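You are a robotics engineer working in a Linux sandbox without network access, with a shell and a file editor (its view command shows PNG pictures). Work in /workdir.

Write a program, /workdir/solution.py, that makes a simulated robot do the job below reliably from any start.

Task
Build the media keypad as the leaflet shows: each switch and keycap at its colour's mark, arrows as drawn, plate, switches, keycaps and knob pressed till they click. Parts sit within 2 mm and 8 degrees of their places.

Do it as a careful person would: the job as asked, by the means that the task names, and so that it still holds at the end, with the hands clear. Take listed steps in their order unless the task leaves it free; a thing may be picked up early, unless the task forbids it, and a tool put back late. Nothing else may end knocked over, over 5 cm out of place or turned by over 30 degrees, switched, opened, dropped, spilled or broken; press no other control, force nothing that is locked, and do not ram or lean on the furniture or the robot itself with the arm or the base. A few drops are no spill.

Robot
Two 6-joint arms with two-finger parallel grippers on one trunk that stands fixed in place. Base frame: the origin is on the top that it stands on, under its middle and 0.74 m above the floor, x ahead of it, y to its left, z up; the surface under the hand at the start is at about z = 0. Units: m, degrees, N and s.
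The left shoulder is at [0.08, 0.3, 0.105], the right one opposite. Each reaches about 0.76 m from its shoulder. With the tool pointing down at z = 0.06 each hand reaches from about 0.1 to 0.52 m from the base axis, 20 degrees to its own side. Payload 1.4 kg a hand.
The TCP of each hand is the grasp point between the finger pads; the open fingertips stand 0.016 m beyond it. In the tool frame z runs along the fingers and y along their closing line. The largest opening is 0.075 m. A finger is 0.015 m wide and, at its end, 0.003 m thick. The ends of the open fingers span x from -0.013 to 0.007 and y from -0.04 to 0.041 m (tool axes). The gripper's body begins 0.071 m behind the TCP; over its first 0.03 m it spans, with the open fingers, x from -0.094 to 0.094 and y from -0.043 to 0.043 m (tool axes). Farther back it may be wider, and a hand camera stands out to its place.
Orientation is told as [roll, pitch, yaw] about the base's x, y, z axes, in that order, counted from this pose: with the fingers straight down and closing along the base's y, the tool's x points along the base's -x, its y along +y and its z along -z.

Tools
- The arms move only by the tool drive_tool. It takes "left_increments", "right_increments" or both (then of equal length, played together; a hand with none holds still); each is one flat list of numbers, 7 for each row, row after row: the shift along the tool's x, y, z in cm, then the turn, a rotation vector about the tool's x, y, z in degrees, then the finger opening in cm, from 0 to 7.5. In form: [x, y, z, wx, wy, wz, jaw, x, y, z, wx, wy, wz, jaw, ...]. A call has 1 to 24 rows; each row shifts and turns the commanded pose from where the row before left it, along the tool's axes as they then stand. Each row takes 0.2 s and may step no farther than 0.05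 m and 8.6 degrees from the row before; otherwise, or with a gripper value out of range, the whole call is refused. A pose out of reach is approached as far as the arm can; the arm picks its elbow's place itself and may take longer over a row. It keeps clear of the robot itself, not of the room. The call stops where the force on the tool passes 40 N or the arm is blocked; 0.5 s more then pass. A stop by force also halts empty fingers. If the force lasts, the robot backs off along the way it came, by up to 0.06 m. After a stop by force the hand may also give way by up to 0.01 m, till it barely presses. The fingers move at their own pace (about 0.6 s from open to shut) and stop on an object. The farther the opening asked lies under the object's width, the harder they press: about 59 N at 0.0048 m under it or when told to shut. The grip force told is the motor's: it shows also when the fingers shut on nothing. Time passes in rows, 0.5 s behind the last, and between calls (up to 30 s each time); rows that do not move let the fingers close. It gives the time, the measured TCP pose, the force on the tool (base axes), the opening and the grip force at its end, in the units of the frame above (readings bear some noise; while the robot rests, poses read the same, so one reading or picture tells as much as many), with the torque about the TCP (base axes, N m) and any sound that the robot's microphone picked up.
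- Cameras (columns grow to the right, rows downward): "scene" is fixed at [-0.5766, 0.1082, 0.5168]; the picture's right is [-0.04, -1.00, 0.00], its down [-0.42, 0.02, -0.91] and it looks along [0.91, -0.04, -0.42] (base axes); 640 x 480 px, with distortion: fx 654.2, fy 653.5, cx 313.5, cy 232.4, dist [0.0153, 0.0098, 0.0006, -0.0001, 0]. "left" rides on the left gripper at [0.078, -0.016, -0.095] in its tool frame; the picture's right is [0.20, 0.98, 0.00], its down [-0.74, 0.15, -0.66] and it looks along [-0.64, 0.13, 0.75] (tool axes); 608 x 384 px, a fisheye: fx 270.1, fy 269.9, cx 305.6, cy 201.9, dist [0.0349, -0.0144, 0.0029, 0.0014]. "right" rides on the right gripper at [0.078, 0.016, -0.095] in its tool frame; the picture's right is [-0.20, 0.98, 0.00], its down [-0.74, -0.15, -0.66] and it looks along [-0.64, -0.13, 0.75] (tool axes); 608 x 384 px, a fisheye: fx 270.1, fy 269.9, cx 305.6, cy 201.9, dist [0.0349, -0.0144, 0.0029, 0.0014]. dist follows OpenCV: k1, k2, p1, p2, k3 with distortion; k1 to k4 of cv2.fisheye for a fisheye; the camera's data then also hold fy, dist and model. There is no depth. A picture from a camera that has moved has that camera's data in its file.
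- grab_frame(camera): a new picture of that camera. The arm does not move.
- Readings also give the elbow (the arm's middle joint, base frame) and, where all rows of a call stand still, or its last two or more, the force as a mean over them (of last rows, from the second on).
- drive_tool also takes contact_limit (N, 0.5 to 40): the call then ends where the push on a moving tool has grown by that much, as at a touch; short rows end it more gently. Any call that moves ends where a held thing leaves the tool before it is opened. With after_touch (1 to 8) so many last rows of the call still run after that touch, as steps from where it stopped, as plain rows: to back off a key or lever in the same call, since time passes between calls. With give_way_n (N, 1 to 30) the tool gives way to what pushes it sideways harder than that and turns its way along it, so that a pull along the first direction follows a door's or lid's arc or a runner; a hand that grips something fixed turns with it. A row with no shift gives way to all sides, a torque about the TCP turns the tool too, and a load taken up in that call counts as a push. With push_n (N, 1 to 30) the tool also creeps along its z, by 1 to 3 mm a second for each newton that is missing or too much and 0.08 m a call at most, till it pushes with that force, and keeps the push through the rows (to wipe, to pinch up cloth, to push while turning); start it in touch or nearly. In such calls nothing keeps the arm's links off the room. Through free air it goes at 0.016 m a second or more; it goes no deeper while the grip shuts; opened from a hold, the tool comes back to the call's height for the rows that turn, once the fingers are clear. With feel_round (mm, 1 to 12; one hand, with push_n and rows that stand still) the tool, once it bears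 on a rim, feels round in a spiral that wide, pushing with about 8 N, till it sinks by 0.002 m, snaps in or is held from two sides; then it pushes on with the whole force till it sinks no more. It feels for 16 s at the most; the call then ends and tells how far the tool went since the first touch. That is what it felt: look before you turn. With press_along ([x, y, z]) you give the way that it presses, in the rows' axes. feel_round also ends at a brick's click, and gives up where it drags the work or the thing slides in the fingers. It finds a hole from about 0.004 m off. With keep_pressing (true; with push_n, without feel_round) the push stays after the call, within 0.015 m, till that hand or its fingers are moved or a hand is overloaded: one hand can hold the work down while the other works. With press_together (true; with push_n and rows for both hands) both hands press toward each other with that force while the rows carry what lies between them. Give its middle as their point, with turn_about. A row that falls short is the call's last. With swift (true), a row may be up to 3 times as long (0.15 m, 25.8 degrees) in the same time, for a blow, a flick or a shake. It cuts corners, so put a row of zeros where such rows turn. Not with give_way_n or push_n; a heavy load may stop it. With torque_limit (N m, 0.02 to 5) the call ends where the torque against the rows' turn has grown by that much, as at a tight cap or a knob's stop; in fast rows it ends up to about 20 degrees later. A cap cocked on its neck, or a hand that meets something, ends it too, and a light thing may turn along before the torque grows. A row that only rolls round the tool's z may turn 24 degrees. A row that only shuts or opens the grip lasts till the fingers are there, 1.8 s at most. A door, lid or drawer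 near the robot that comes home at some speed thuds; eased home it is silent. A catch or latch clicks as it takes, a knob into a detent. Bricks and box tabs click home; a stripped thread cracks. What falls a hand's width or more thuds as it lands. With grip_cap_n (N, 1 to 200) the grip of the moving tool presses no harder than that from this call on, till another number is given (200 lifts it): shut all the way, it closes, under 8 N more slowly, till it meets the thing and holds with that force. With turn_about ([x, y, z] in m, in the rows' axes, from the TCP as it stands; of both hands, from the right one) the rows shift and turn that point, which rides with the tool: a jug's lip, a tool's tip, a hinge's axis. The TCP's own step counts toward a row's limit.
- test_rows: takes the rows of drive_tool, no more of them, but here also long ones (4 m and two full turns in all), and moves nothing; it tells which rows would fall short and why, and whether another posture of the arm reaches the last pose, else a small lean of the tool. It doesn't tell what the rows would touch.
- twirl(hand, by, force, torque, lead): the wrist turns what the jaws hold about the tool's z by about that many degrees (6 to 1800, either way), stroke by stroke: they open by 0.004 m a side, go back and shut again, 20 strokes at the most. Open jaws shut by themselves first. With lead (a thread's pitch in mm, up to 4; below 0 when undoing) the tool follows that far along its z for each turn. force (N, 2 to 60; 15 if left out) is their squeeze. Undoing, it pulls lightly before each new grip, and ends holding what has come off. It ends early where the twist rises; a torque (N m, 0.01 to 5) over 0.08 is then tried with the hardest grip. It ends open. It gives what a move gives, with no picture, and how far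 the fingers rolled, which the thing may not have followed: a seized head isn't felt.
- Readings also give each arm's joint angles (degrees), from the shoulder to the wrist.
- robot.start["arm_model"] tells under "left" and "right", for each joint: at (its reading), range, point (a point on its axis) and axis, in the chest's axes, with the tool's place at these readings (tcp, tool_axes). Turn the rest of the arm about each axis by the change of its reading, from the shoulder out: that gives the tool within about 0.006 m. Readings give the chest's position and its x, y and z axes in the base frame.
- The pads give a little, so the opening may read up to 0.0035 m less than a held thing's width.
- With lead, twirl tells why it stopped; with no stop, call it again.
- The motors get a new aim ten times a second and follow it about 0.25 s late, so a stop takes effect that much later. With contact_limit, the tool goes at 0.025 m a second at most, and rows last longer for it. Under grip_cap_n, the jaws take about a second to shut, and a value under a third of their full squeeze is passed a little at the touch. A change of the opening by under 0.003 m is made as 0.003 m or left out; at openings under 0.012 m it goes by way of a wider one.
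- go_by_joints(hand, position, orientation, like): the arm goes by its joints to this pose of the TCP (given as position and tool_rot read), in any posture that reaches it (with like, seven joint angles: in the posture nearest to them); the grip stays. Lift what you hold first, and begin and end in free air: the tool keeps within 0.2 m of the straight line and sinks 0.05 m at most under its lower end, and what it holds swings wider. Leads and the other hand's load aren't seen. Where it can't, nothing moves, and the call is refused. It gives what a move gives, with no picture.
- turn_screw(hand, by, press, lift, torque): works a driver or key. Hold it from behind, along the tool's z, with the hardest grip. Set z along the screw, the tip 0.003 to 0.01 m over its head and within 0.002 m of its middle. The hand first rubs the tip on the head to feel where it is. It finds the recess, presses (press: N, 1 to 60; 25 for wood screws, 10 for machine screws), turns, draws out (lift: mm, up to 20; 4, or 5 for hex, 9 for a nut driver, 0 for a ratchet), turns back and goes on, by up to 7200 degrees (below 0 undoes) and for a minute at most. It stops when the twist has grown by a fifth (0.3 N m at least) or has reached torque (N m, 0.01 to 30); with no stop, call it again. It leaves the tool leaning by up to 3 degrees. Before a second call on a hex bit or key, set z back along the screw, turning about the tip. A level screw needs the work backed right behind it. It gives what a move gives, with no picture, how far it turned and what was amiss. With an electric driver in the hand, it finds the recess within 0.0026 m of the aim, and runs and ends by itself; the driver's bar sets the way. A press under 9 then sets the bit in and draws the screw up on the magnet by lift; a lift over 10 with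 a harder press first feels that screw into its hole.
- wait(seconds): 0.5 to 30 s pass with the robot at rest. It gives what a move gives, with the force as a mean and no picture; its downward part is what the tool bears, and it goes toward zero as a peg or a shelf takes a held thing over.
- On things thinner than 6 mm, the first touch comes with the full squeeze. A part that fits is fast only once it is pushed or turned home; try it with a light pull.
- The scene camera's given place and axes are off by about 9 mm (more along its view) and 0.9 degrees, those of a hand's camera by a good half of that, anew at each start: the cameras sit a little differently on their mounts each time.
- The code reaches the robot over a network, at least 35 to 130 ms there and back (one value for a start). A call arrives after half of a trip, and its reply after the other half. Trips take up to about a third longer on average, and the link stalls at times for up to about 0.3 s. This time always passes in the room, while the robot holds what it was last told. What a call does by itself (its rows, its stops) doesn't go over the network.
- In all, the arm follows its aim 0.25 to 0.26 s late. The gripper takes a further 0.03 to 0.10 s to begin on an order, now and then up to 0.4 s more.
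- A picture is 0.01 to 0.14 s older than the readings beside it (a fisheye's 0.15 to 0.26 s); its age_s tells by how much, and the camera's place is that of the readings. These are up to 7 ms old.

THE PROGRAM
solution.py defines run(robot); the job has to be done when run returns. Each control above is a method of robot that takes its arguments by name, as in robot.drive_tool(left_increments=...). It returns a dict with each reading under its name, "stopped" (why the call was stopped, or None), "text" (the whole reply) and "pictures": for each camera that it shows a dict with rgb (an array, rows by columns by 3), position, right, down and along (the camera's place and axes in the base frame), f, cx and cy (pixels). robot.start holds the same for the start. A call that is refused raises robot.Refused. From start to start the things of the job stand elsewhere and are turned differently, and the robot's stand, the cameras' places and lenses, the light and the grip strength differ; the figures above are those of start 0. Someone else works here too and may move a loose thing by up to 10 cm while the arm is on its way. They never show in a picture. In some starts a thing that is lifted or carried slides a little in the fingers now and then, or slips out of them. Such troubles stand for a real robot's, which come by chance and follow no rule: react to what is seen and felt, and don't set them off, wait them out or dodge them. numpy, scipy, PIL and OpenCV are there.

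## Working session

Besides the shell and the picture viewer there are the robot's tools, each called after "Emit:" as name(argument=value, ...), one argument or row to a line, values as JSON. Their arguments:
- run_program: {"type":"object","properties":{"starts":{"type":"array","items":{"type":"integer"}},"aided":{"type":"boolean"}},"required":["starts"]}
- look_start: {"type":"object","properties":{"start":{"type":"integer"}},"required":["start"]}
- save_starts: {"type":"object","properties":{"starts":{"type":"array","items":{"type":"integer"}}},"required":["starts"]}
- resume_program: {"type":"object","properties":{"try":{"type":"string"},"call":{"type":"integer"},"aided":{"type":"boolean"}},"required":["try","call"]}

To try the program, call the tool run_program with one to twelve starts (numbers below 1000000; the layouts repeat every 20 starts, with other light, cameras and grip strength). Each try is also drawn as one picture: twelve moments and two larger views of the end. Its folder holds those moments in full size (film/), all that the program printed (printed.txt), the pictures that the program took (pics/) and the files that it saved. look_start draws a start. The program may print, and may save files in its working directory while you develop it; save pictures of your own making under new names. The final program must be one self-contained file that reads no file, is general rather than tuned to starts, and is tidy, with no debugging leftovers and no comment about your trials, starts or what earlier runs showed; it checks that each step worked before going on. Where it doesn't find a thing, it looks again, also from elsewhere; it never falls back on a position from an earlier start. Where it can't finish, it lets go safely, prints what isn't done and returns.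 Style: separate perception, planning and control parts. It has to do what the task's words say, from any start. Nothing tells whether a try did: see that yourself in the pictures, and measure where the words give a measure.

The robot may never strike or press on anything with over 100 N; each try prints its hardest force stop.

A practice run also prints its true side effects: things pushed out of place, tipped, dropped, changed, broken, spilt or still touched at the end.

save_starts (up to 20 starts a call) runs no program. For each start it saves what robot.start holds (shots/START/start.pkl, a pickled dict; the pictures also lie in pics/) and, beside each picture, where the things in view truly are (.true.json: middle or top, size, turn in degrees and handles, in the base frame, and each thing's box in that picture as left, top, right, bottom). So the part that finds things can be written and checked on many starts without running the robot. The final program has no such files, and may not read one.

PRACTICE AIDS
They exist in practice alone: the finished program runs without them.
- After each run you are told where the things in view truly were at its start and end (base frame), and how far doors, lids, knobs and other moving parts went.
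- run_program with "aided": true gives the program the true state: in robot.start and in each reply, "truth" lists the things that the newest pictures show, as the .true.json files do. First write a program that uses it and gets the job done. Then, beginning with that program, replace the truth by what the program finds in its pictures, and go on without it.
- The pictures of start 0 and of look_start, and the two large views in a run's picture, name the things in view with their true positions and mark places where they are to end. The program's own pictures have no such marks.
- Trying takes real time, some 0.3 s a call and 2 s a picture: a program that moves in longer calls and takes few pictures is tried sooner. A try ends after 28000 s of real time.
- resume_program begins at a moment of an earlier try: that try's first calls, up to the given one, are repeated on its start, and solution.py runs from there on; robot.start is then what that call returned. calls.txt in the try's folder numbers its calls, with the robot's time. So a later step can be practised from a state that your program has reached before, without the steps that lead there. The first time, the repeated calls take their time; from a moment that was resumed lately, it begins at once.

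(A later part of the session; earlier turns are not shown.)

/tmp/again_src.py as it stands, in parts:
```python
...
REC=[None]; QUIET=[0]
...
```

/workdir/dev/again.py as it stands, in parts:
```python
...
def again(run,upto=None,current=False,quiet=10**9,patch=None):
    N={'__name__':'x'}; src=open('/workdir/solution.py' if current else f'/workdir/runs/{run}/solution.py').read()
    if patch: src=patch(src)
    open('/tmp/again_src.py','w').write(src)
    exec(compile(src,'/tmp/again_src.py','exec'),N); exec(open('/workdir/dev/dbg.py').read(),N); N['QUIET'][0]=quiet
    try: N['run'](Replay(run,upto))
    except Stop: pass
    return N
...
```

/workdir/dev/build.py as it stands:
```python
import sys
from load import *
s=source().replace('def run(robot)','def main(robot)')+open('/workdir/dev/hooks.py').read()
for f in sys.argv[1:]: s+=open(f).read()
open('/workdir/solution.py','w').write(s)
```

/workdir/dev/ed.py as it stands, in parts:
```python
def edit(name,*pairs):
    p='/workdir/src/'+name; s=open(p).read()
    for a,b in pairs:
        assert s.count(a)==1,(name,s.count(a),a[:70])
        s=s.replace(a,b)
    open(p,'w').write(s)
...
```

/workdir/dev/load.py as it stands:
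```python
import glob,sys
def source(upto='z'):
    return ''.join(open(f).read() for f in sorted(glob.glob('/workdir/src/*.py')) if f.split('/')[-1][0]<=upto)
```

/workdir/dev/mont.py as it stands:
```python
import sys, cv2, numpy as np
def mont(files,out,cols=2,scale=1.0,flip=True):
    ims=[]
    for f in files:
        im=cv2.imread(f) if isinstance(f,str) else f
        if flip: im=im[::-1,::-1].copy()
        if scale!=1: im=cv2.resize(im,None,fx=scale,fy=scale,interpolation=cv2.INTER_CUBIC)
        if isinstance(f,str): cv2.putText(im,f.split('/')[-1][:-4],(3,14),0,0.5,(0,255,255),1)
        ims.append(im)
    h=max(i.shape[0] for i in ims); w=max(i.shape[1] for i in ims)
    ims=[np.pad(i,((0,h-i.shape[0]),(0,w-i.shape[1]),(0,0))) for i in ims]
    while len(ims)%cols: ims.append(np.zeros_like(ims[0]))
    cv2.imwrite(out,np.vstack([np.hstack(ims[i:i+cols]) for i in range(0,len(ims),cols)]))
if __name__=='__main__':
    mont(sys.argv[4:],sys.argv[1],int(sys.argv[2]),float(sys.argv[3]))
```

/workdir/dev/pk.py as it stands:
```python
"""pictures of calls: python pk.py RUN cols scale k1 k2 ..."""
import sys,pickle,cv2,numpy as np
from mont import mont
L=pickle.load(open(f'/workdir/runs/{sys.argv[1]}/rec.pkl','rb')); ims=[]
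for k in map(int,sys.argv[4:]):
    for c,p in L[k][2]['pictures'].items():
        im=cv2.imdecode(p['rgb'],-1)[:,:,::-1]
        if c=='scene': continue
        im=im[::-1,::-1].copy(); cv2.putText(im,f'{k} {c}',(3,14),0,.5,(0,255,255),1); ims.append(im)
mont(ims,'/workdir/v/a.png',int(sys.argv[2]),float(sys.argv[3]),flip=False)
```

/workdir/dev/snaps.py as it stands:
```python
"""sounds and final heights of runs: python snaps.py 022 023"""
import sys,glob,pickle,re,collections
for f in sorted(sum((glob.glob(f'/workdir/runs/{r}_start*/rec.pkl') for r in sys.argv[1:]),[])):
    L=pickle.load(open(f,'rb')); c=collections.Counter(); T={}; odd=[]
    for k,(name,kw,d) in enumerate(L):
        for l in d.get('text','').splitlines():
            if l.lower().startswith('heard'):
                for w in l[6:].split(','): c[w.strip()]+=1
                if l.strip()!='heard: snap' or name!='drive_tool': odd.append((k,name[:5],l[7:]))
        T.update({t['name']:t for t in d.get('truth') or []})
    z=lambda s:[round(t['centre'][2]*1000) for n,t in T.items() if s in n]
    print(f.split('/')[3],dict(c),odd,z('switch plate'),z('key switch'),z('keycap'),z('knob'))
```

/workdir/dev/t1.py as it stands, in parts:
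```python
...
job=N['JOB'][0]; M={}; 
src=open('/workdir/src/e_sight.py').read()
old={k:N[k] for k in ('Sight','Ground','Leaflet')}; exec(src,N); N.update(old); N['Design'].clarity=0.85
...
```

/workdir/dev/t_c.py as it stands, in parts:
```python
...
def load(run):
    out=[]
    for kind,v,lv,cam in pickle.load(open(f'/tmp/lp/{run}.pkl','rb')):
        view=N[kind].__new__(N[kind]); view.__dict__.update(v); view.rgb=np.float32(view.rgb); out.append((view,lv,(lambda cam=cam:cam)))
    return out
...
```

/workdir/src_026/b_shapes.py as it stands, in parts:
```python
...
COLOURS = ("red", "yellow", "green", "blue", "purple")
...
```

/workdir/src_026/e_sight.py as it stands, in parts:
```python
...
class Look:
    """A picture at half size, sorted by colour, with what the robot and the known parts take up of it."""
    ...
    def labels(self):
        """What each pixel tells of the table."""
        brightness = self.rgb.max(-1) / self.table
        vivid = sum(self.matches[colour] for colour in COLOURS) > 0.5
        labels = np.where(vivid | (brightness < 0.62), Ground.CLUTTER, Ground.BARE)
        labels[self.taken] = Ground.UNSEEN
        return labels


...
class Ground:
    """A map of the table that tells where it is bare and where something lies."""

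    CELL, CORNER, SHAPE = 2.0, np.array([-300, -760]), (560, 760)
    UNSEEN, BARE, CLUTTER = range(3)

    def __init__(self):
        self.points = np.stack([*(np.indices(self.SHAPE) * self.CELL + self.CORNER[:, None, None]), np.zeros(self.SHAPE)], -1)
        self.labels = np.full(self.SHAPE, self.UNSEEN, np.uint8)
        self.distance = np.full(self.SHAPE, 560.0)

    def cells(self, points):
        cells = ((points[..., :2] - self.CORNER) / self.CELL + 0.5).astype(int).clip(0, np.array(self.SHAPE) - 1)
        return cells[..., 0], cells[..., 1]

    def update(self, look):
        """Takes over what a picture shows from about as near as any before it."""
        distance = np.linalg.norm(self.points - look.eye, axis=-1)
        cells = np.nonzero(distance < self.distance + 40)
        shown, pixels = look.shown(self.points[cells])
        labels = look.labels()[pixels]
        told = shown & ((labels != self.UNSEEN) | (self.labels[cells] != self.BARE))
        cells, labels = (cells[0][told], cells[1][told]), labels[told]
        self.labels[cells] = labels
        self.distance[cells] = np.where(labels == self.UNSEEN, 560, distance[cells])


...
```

```bash
cd /workdir; for s in 151 140; do echo == $s; awk '/SEATED volume/{f=1} f' runs/027_start$s/notes.txt | grep -E "press|snap|TEXT|pop" | cut -c1-100 | head -34; done; cat > dev/t_a.py <<'E'
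import pickle,numpy as np,sys
for run,k0 in (('027_start151',720),('027_start140',900)):
    L=pickle.load(open(f'/workdir/runs/{run}/rec.pkl','rb'))
    for k in range(k0,len(L)):
        name,kw,d=L[k]
        T={t['name']:t for t in d.get('truth') or []}
        if name=='grab_frame' and 'switch plate' in T:
            print(k,[round(T[n]['centre'][2]*1000) for n in T if 'keycap' in n or n=='switch plate'],end='; ')
    print()
E
python dev/t_a.py
```

```text
== 151
[745 843]   press 6.0 [-2.4  1.1  6.3] 0
[746 844]   press 9.7 [-0.8  0.7 11. ] 0
[747 845]   press 13.4 [-0.5  1.2 15. ] 0
[748 846]   press 17.1 [-1.7  1.7 18.9] 0
[749 848]   press 20.8 [-2.   1.2 22.2] 0
[750 849]   press 24.5 [-1.1  0.2 24.7] 0
[751 850]   press 28.2 [-2.6  1.  27.6] 0
[752 852] TEXT stopped in row 3 (left hand): the arm was blocked (hand on something outside); the co
[752 852]   press 31.9 [-0.1  0.3  1.8] 0
[765 866]   press 6.0 [ 0.4 -0.9  8.3] 0
[766 868]   press 9.7 [-0.2  1.  11.3] 0
[767 868]   press 13.4 [-2.7  0.7 13.9] 0
[768 869]   press 17.1 [-0.6  1.5 17.4] 0
[769 870]   press 20.8 [-1.9  1.3 21.7] 0
[770 871]   press 24.5 [ 0.1  0.1 26. ] 0
[771 872]   press 28.2 [-1.5  0.2 29.1] 0
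[772 874]   press 31.9 [-1.6  1.6 33.2] 0
[785 894]   press 6.0 [-2.9  0.9  7. ] 0
[786 894]   press 9.7 [ 0.7  0.3 12.5] 0
[787 896]   press 13.4 [ 1.  -0.9 15.7] 0
[788 897]   press 17.1 [ 0.1  0.5 20.7] 0
[789 898]   press 20.8 [ 0.2  0.2 22.3] 0
[790 899]   press 24.5 [-1.2  0.8 26.2] 0
[791 900]   press 28.2 [-1.1  0.4 28.8] 0
[792 901]   press 31.9 [-3.2  0.7 33.4] 0
[803 914]   press 6.0 [ 0.9 -0.7  6.7] 0
[804 915]   press 9.7 [ 1.3 -1.2 12.2] 0
[805 916]   press 13.4 [-0.5 -0.3 15.1] 0
[806 917]   press 17.1 [-1.1  0.7 18.5] 0
[807 918]   press 20.8 [-2.5 -0.5 21.9] 0
[808 919]   press 24.5 [-0.3  0.5 25.7] 0
[809 920]   press 28.2 [-1.4 -1.2 29.3] 0
[810 921]   press 31.9 [-0.8  0.5 33.4] 0
[822 935]   press 6.0 [ 1.8 -1.9  9.8] 0
== 140
[935 1162]   press 6.0 [ 0.9 -0.5  7.7] 0
[936 1163]   press 9.7 [ 0.3 -0.7 11.7] 0
[937 1164]   press 13.4 [ 1.3 -1.7 16.4] 0
[938 1166]   press 17.1 [-0.5  0.1 18.5] 0
[939 1167]   press 20.8 [ 0.   1.1 22.1] 0
[940 1168]   press 24.5 [-0.4  0.5 24.5] 0
[941 1169]   press 28.2 [-0.1  0.2 28.6] 0
[942 1170]   press 31.9 [ 0.4  0.3 33.7] 0
[955 1190]   press 6.0 [ 0.6 -0.5  7.5] 0
[956 1191]   press 9.7 [ 0.5  0.6 10.6] 0
[957 1192]   press 13.4 [ 0.4 -0.6 14.8] 0
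[958 1193]   press 17.1 [-0.2  0.4 20.3] 0
[959 1194]   press 20.8 [-1.1  0.  22.2] 0
[960 1195]   press 24.5 [-0.2 -0.2 26. ] 0
[961 1196]   press 28.2 [ 0.6 -2.1 28.7] 0
[962 1197]   press 31.9 [-0.8  0.6 31.7] 0
[974 1212]   press 6.0 [-1.3  0.1  6. ] 0
[975 1213]   press 9.7 [-0.4  0.2 11.7] 0
[976 1214]   press 13.4 [ 1.2 -1.3 16.8] 0
[977 1215]   press 17.1 [ 0.8 -0.9 18.4] 0
[978 1216]   press 20.8 [-0.5  0.  23. ] 0
[979 1216]   press 24.5 [ 0.   0.5 24.9] 0
[980 1218]   press 28.2 [-0.5 -0.5 27.5] 0
[981 1218]   press 31.9 [ 1.2  0.3 32.9] 0
[994 1234]   press 6.0 [-0.9  1.2  6.9] 0
[995 1235]   press 9.7 [ 0.9 -1.1 12.4] 0
[996 1236]   press 13.4 [-0.6  0.2 15.1] 0
[997 1237]   press 17.1 [-0.9  1.2 18.8] 0
[998 1238]   press 20.8 [ 0.6 -1.4 23.8] 0
[999 1239]   press 24.5 [-0.1 -0.3 26.1] 0
[1000 1240]   press 28.2 [ 0.6  0.4 29.3] 0
[1001 1241]   press 31.9 [ 0.   0.7 31.3] 0
[1014 1256]   press 6.0 [0.8 0.4 6.2] 0
[1015 1257]   press 9.7 [-0.9  0.3 10.5] 0
734 [20, 36, 36, 36, 36, 36]; 739 [20, 36, 36, 36, 36, 36]; 742 [20, 36, 36, 36, 36, 36]; 759 [20, 36, 36, 36, 36, 36]; 762 [20, 36, 36, 36, 36, 36]; 779 [19, 34, 34, 34, 34, 34]; 782 [19, 34, 34, 34, 34, 34]; 798 [19, 34, 34, 34, 34, 34]; 801 [19, 34, 34, 34, 34, 34]; 816 [19, 34, 34, 34, 34, 34]; 819 [19, 34, 34, 34, 34, 34]; 835 [19, 34, 34, 34, 34, 34]; 838 [19, 34, 34, 34, 34, 34]; 856 [19, 34, 34, 34, 34, 34]; 859 [19, 34, 34, 34, 34, 34]; 876 [19, 34, 34, 34, 34, 34]; 879 [19, 34, 34, 34, 34, 34]; 894 [19, 34, 34, 34, 34, 34]; 897 [19, 34, 34, 34, 34, 34]; 913 [19, 34, 34, 34, 34, 34]; 916 [19, 34, 34, 34, 34, 34]; 933 [19, 34, 34, 34, 34, 34]; 936 [19, 34, 34, 34, 34, 34]; 953 [19, 34, 34, 34, 34, 34]; 956 [19, 34, 34, 34, 34, 34]; 
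902 [20, 36, 36, 36, 36, 36]; 906 [20, 36, 36, 36, 36, 36]; 909 [20, 36, 36, 36, 36, 36]; 912 [20, 36, 36, 36, 36, 36]; 924 [20, 36, 36, 36, 36, 36]; 929 [20, 36, 36, 36, 36, 36]; 932 [20, 36, 36, 36, 36, 36]; 949 [20, 36, 36, 36, 36, 36]; 952 [20, 36, 36, 36, 36, 36]; 968 [19, 34, 34, 34, 34, 34]; 971 [19, 34, 34, 34, 34, 34]; 987 [19, 34, 34, 34, 34, 34]; 990 [19, 34, 34, 34, 34, 34]; 1007 [19, 34, 34, 34, 34, 34]; 1010 [19, 34, 34, 34, 34, 34]; 1027 [19, 34, 34, 34, 34, 34]; 1030 [19, 34, 34, 34, 34, 34]; 1046 [19, 34, 34, 34, 34, 34]; 1049 [19, 34, 34, 34, 34, 34]; 1068 [19, 34, 34, 34, 34, 34]; 1071 [19, 34, 34, 34, 34, 34]; 1087 [19, 34, 34, 34, 34, 34]; 1090 [19, 34, 34, 34, 34, 34]; 1106 [19, 34, 34, 34, 34, 34]; 1109 [19, 34, 34, 34, 34, 34]; 1126 [19, 34, 34, 34, 34, 34]; 1129 [19, 34, 34, 34, 34, 34]; 1147 [19, 34, 34, 34, 34, 34]; 1150 [19, 34, 34, 34, 34, 34]; 
```

```bash
cd /workdir/dev; grep -c "something lies" ../runs/02[2-7]_*/notes.txt | grep -v ":0"; grep -B8 -A8 "no way" ../runs/027_start141/notes.txt ../runs/027_start151/notes.txt | cut -c24-220; python pk.py 026_start140 3 1 260 596 600 604 608 612; cat again.py
```

```text
../runs/022_start74/notes.txt:4
../runs/026_start140/notes.txt:5
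../runs/026_start179/notes.txt:2
../runs/027_start140/notes.txt:2
../runs/027_start151/notes.txt:1
tes.txt-[482 613]   press 6.0 [1.4 0.6 6.5] 0
tes.txt-[483 614] TEXT None heard: snap
tes.txt-[483 614]   press 9.7 [-0.9 -0.2  9.1] 1
tes.txt-[489 619]    fit yellow keycap len 111 sup 0.98 like 0.00 m 1.1 
tes.txt-[489 619]    arrow yellow keycap d175 f0.86 [0.98 0.38 0.93 0.37]
tes.txt-[489 619]    fit keypad case len 1226 sup 0.95 like 0.00 m 1.4 
tes.txt-[489 619] SEATED yellow keycap (True, True) [ 0.   0.1 -1.   0.2 -0.2  0. ] [325. 379.  34.] yaw 96 tilt 0
tes.txt-[489 619] leg green keycap left cost 156.92 133.02 tilt 45.0 to [300.   0.   0.] STOPOVER
tes.txt:[489 619] HITCH there is no way to bring the green keycap to its place
tes.txt-[489 619] viewpoint [170.32  87.34  10.  ] left 0.0
tes.txt-[489 619] route left [ 45.26   1.35 114.92  65.49  88.41  44.86] costs [2.]
tes.txt-[493 627]    fit volume knob len 88 sup 1.00 like 0.00 m 37.9 
tes.txt-[493 627]    fit volume knob len 88 sup 0.97 like 0.00 m 12.6 r0.13
tes.txt-[493 627]    guess green [169.  92.] a313 d170 keycap 0.14 s0.97 y-32 t1; keycap 0.27 s0.87 y-122 t4; keycap 0.27 s0.85 y58 t4; keycap 0.32 s0.79 y148 t3;
tes.txt-[493 627] FOUND green keycap [170.2  92.1   1.3] yaw -32 tilt 1 | true [172.  92.   6.] yaw -32 tilt 0
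tes.txt-[493 627]    guess black [183.  -4.] a506 d197 knob 2.20 s0.31 y46 t86; knob 2.21 s0.29 y-108 t84; knob 2.23 s0.30 y179 t92; knob 2.26 s0.36 y143 t86;
tes.txt-[493 627] leg green keycap left cost 1.4 0.0 tilt 0.0 to [324.13 401.79  30.35] SEAT

tes.txt-[420 495] TRY purple key switch [0. 0.] True [ 0.2  0.4 -0.1  0.   1.1  0. ] F [-1.1  1.   4.2]
tes.txt-[421 496]   press 6.0 [-0.2 -0.8  6.6] 0
tes.txt-[422 497] TEXT None heard: snap
tes.txt-[422 497]   press 9.7 [-0.1 -1.2 11.1] 1
tes.txt-[428 502]    fit purple key switch len 98 sup 1.00 like 0.00 m 3.4 
tes.txt-[428 502]    fit keypad case len 1138 sup 0.97 like 0.00 m 1.8 
tes.txt-[428 502] SEATED purple key switch (True, True) [ 0.1  0.3  0.7  0.3  1.1 -0.5] [411.  81.  24.] yaw -30 tilt 0
tes.txt-[428 502] leg red keycap right cost 178.42 2.82 tilt 135.0 to [300.   -50.     8.98] STOPOVER
tes.txt:[428 502] HITCH there is no way to bring the red keycap to its place
tes.txt-[428 502] viewpoint [170.25 104.05  10.  ] left 0.0
tes.txt-[428 502] route left [ 44.52  -3.2  117.06  68.58  89.98  48.05] costs [2.]
tes.txt-[432 508]    fit keypad case len 254 sup 0.90 like 0.00 m 10.9 
tes.txt-[432 508]    fit yellow keycap len 154 sup 0.95 like 0.00 m 14.2 
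tes.txt-[432 508]    fit green keycap len 104 sup 1.00 like 0.00 m 4.8 
tes.txt-[432 508]    arrow green keycap d234 f0.72 [0.98 0.89 0.88 0.89]
tes.txt-[432 508]    guess red [167. 103.] a280 d168 keycap 0.23 s1.00 y44 t1; keycap 0.23 s1.00 y44 t1; keycap 0.23 s1.00 y45 t1; keycap 0.62 s0.91 y44 t178;
tes.txt-[432 508] FOUND red keycap [168.3 103.    0.7] yaw 44 tilt 1 | true [170. 101.   6.] yaw 134 tilt 0
"""replays a recorded run offline: again(run, upto, current=False, quiet=0) -> namespace"""
import pickle,sys,os,cv2,numpy as np
class Stop(BaseException): pass
class Replay:
    offline=True
    class Refused(Exception): pass
    def __init__(s,run,upto=None):
        s.L=pickle.load(open(f'/workdir/runs/{run}/rec.pkl','rb')); s.k=0; s.upto=upto or len(s.L)-1; s.start=s.get(0)
    def get(s,k):
        d=dict(s.L[k][2])
        if d.get('pictures'): d['pictures']={c:{**p,'rgb':cv2.imdecode(p['rgb'],-1)} for c,p in d['pictures'].items()}
        return d
    def __getattr__(s,name):
        def call(**kw):
            s.k+=1
            if s.k>s.upto: raise Stop()
            if s.L[s.k][0]!=name: print('DIVERGED at',s.k,name,s.L[s.k][0]); raise Stop()
            if 'refused' in s.L[s.k][2]: raise s.Refused(s.L[s.k][2]['refused'])
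            return s.get(s.k)
        return call
def again(run,upto=None,current=False,quiet=10**9,patch=None):
    N={'__name__':'x'}; src=open('/workdir/solution.py' if current else f'/workdir/runs/{run}/solution.py').read()
    if patch: src=patch(src)
    open('/tmp/again_src.py','w').write(src)
    exec(compile(src,'/tmp/again_src.py','exec'),N); exec(open('/workdir/dev/dbg.py').read(),N); N['QUIET'][0]=quiet
    try: N['run'](Replay(run,upto))
    except Stop: pass
    return N
def sheet(N,picks,half=(150,100),s=2,cols=3,out='/workdir/v/a.png',dots=True):
    ims=[]
    for k,pat in picks:
        F=[f for f in N['FITS'] if f[0]==k]; mine=[f for f in F if pat in f[1]]
        if not mine: print('no fit',k,pat); continue
        v=mine[0][2]; u,w=v.project(N['apply'](mine[0][3].pose,[0,0,8])).astype(int).clip(0,(607,383))
        im=N['show'](v,[f[3] for f in (F if dots=='all' else mine)] if dots else [],s,(u-half[0],w-half[1],u+half[0],w+half[1])); cv2.putText(im,f'{k} {mine[0][1]} {mine[0][3].support:.2f}',(3,14),0,.5,(0,255,255),1); ims.append(im)
    N['tile'](ims,out,cols)
if __name__=='__main__':
    picks=eval(sys.argv[2]); N=again(sys.argv[1],max(k for k,_ in picks)); sheet(N,picks,**eval('dict(%s)'%(sys.argv[3] if len(sys.argv)>3 else '')))
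```

View /workdir/v/a.png

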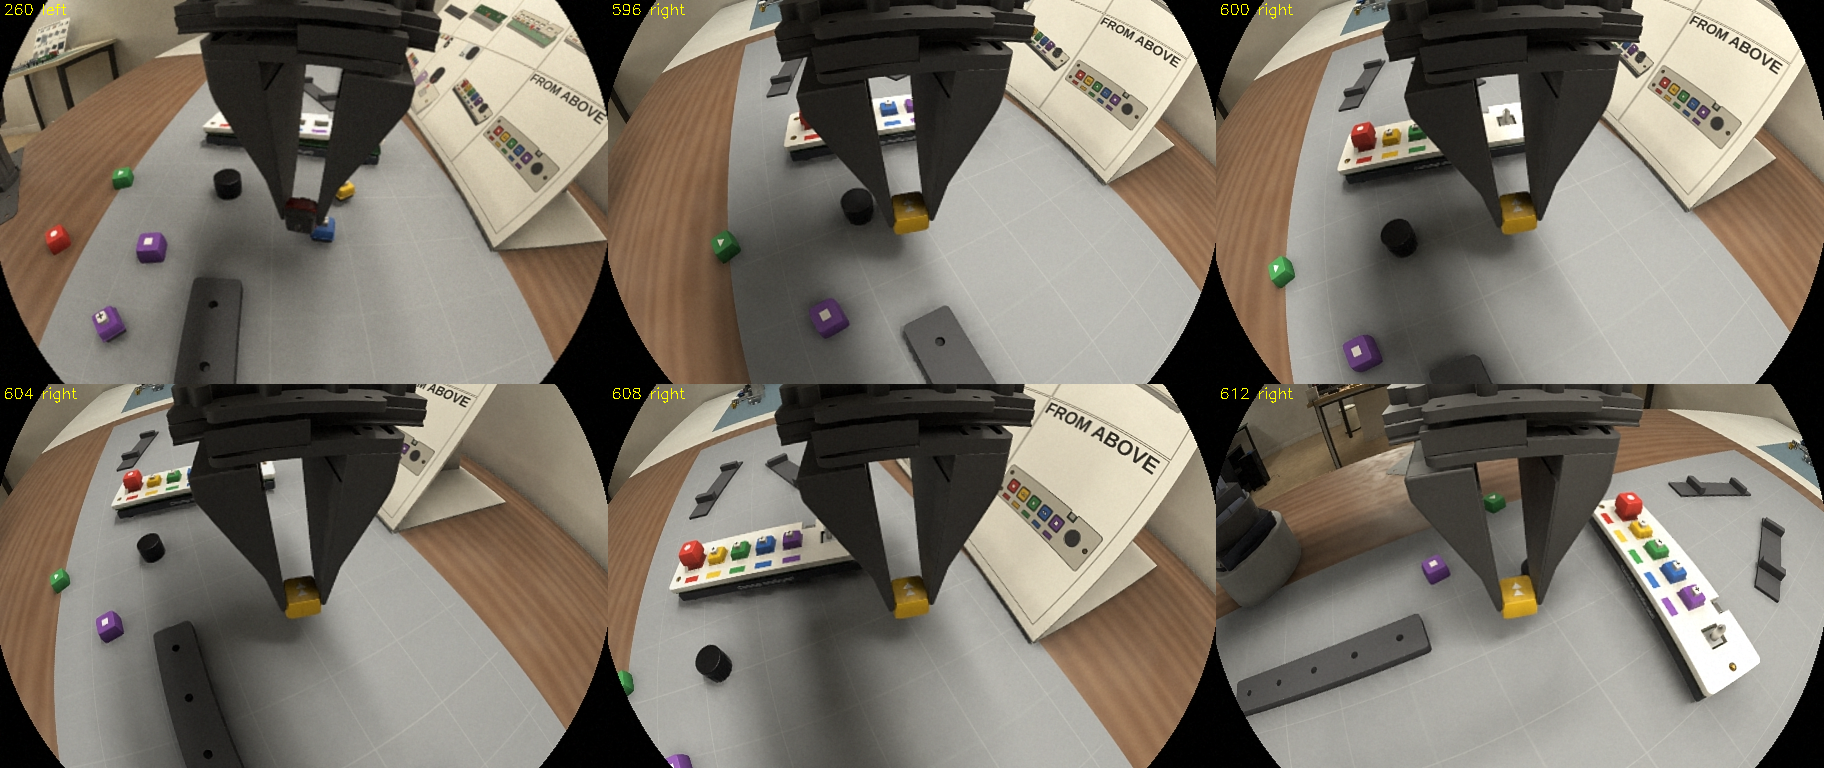

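```bash
cd /workdir/dev; cat > t_e.py <<'E'
from ed import *
edit('e_sight.py',
('''        """What each pixel tells of the table."""
        brightness = self.rgb.max(-1) / self.table
        vivid = sum(self.matches[colour] for colour in COLOURS) > 0.5
        labels = np.where(vivid | (brightness < 0.62), Ground.CLUTTER, Ground.BARE)
        labels[self.taken] = Ground.UNSEEN
        return labels
''','''        """What each pixel tells of the table. A dark patch without sharp edges may be a mere shadow."""
        brightness = self.rgb.max(-1) / self.table
        vivid, dark = sum(self.matches[colour] for colour in COLOURS) > 0.5, brightness < 0.62
        sharp = brightness < 0.7 * cv2.dilate(brightness * ~self.taken, np.ones((13, 13), np.uint8))
        return np.select([self.taken, vivid | (dark & sharp), dark], [Ground.UNSEEN, Ground.CLUTTER, Ground.DIM], Ground.BARE)
'''),
('''    UNSEEN, BARE, CLUTTER = range(3)''','''    UNSEEN, BARE, CLUTTER, DIM = range(4)'''),
('''        told = shown & ((labels != self.UNSEEN) | (self.labels[cells] != self.BARE))
        cells, labels = (cells[0][told], cells[1][told]), labels[told]
        self.labels[cells] = labels
''','''        told = shown & (np.isin(labels, (self.BARE, self.CLUTTER)) | (self.labels[cells] != self.BARE))
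        cells, labels = (cells[0][told], cells[1][told]), labels[told]
        self.labels[cells] = np.where(labels == self.DIM, self.CLUTTER, labels)
'''))
E
python t_e.py; cat > t_a.py <<'E'
from again import *
from mont import mont
def patch(s):
    return s+'''
IMS=[]
_l=Look.labels
def labels(self):
    k=len(REC[0].log)-1
    if k in (147,260,596,600,604,608,612) and not (IMS and IMS[-1][0]==k):
        brightness = self.rgb.max(-1) / self.table
        vivid, dark = sum(self.matches[colour] for colour in COLOURS) > 0.5, brightness < 0.62
        sharp = brightness < 0.7 * cv2.dilate(brightness * ~self.taken, np.ones((13, 13), np.uint8))
        L=np.select([self.taken, vivid | (dark & sharp), dark], [0,2,3], 1)
        im=self.rgb.clip(0,255).copy()
        for l,c in ((0,(0,0,255)),(2,(255,0,0)),(3,(0,255,0))):
            m=(L==l)&self.open; im[m]=0.6*im[m]+0.4*np.array(c)
        IMS.append((k,np.uint8(im[::-1,::-1]).copy()))
    return _l(self)
Look.labels=labels
'''
N=again('026_start140',613,patch=patch)
mont([i for _,i in N['IMS']][-6:],'/workdir/v/a.png',3,2,flip=False)
E
python t_a.py
```

```text
Trying again: the red key switch slipped out of the fingers.
DIVERGED at 200 go_by_joints drive_tool
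DIVERGED at 201 drive_tool go_by_joints
cpu 33 calls 200
```

```bash
cd /workdir/dev; cat > t_a.py <<'E'
import pickle,cv2,numpy as np
from mont import mont
L=pickle.load(open('/workdir/runs/026_start140/rec.pkl','rb')); ims=[]
for k in (260,596,600,604,608,612):
    p=list(L[k][2]['pictures'].values())[0]; rgb=cv2.resize(np.float32(cv2.imdecode(p['rgb'],-1)),None,fx=.5,fy=.5,interpolation=cv2.INTER_AREA)
    b=rgb.max(-1); b=b/np.percentile(b[:80,60:240],50)
    dark=b<0.62; sharp=b<0.7*cv2.dilate(b,np.ones((13,13),np.uint8))
    im=rgb.copy()
    for m,c in ((dark&sharp,(255,0,0)),(dark&~sharp,(0,255,0))): im[m]=.6*im[m]+.4*np.array(c)
    ims.append(np.uint8(im[::-1,::-1,::-1]).copy())
mont(ims,'/workdir/v/a.png',3,2,flip=False)
E
python t_a.py
```

```text
(no output)
```

View /workdir/v/a.png

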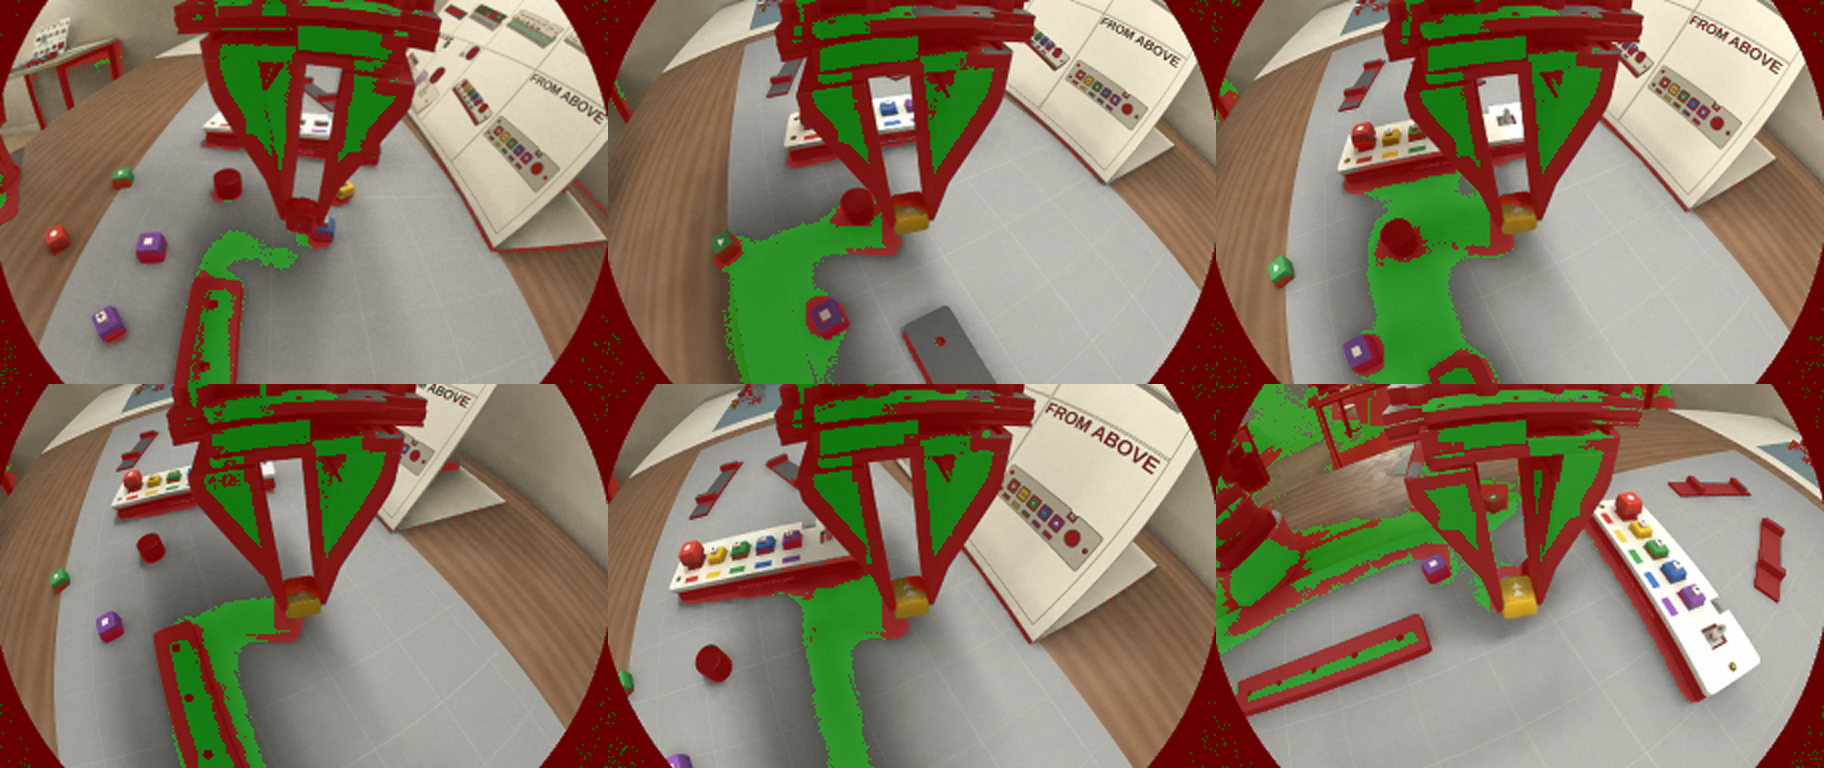

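```bash
cd /workdir/dev; sed -i 's/sharp=b<0.7\*cv2.dilate(b,np.ones((13,13),np.uint8))/sharp=b<0.72*cv2.dilate(b,np.ones((5,5),np.uint8))/' t_a.py; python t_a.py; sed -i 's/sharp = brightness < 0.7 \* cv2.dilate(brightness \* ~self.taken, np.ones((13, 13), np.uint8))/sharp = brightness < 0.72 * cv2.dilate(brightness * ~self.taken, np.ones((5, 5), np.uint8))/' ../src/e_sight.py; grep -n "sharp" ../src/e_sight.py
```

```text
92:        """What each pixel tells of the table. A dark patch without sharp edges may be a mere shadow."""
95:        sharp = brightness < 0.72 * cv2.dilate(brightness * ~self.taken, np.ones((5, 5), np.uint8))
96:        return np.select([self.taken, vivid | (dark & sharp), dark], [Ground.UNSEEN, Ground.CLUTTER, Ground.DIM], Ground.BARE)
```

View /workdir/v/a.png

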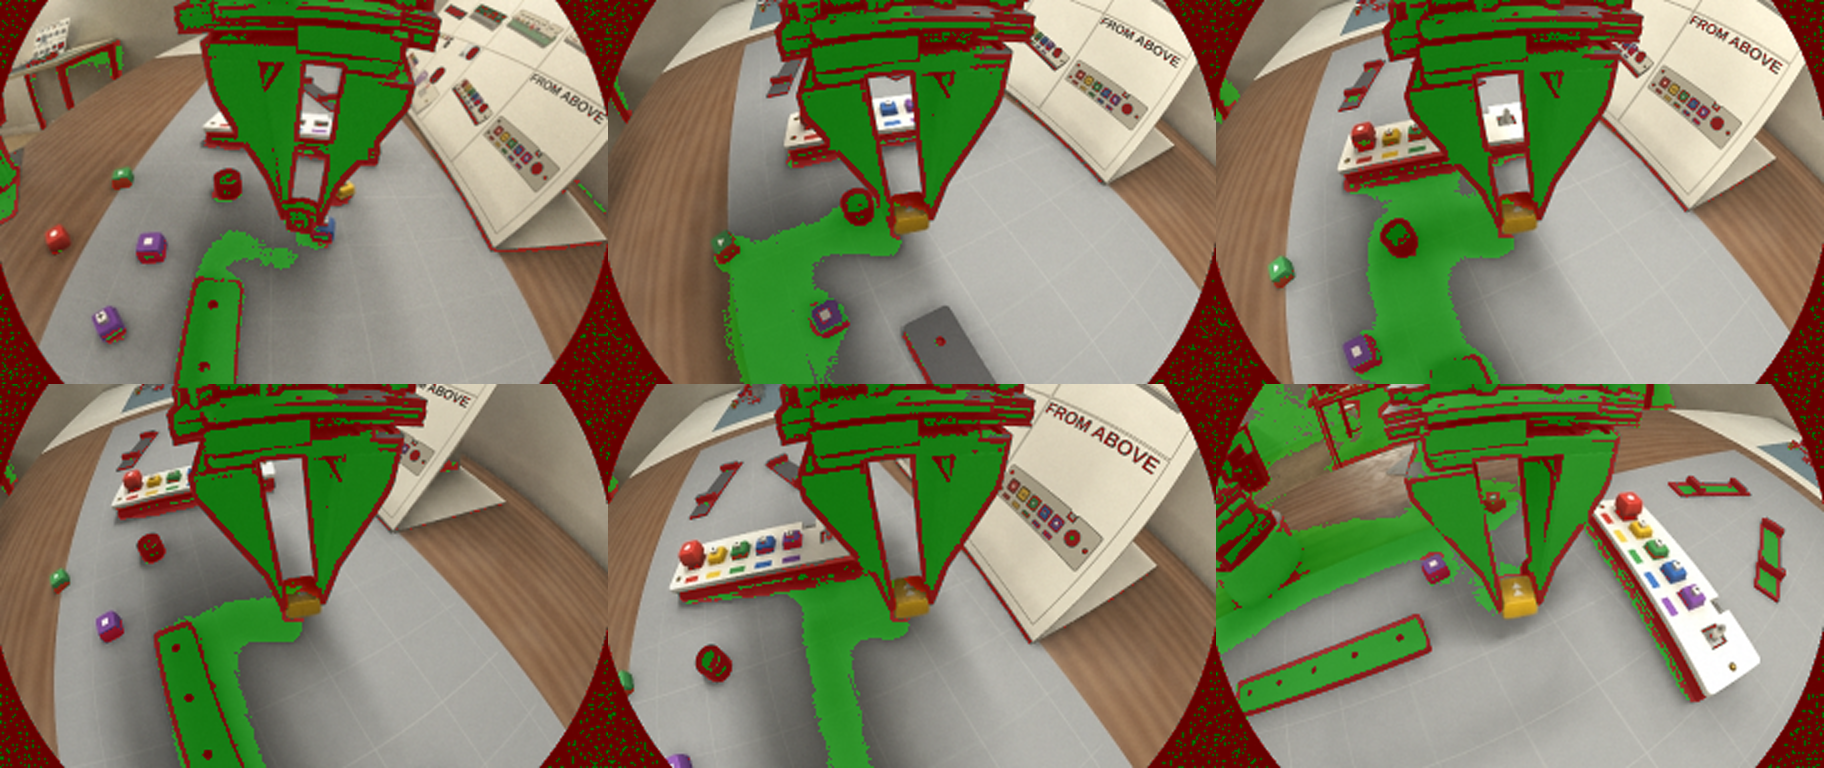

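```bash
cd /workdir/dev; python build.py
```

```text
(no output)
```

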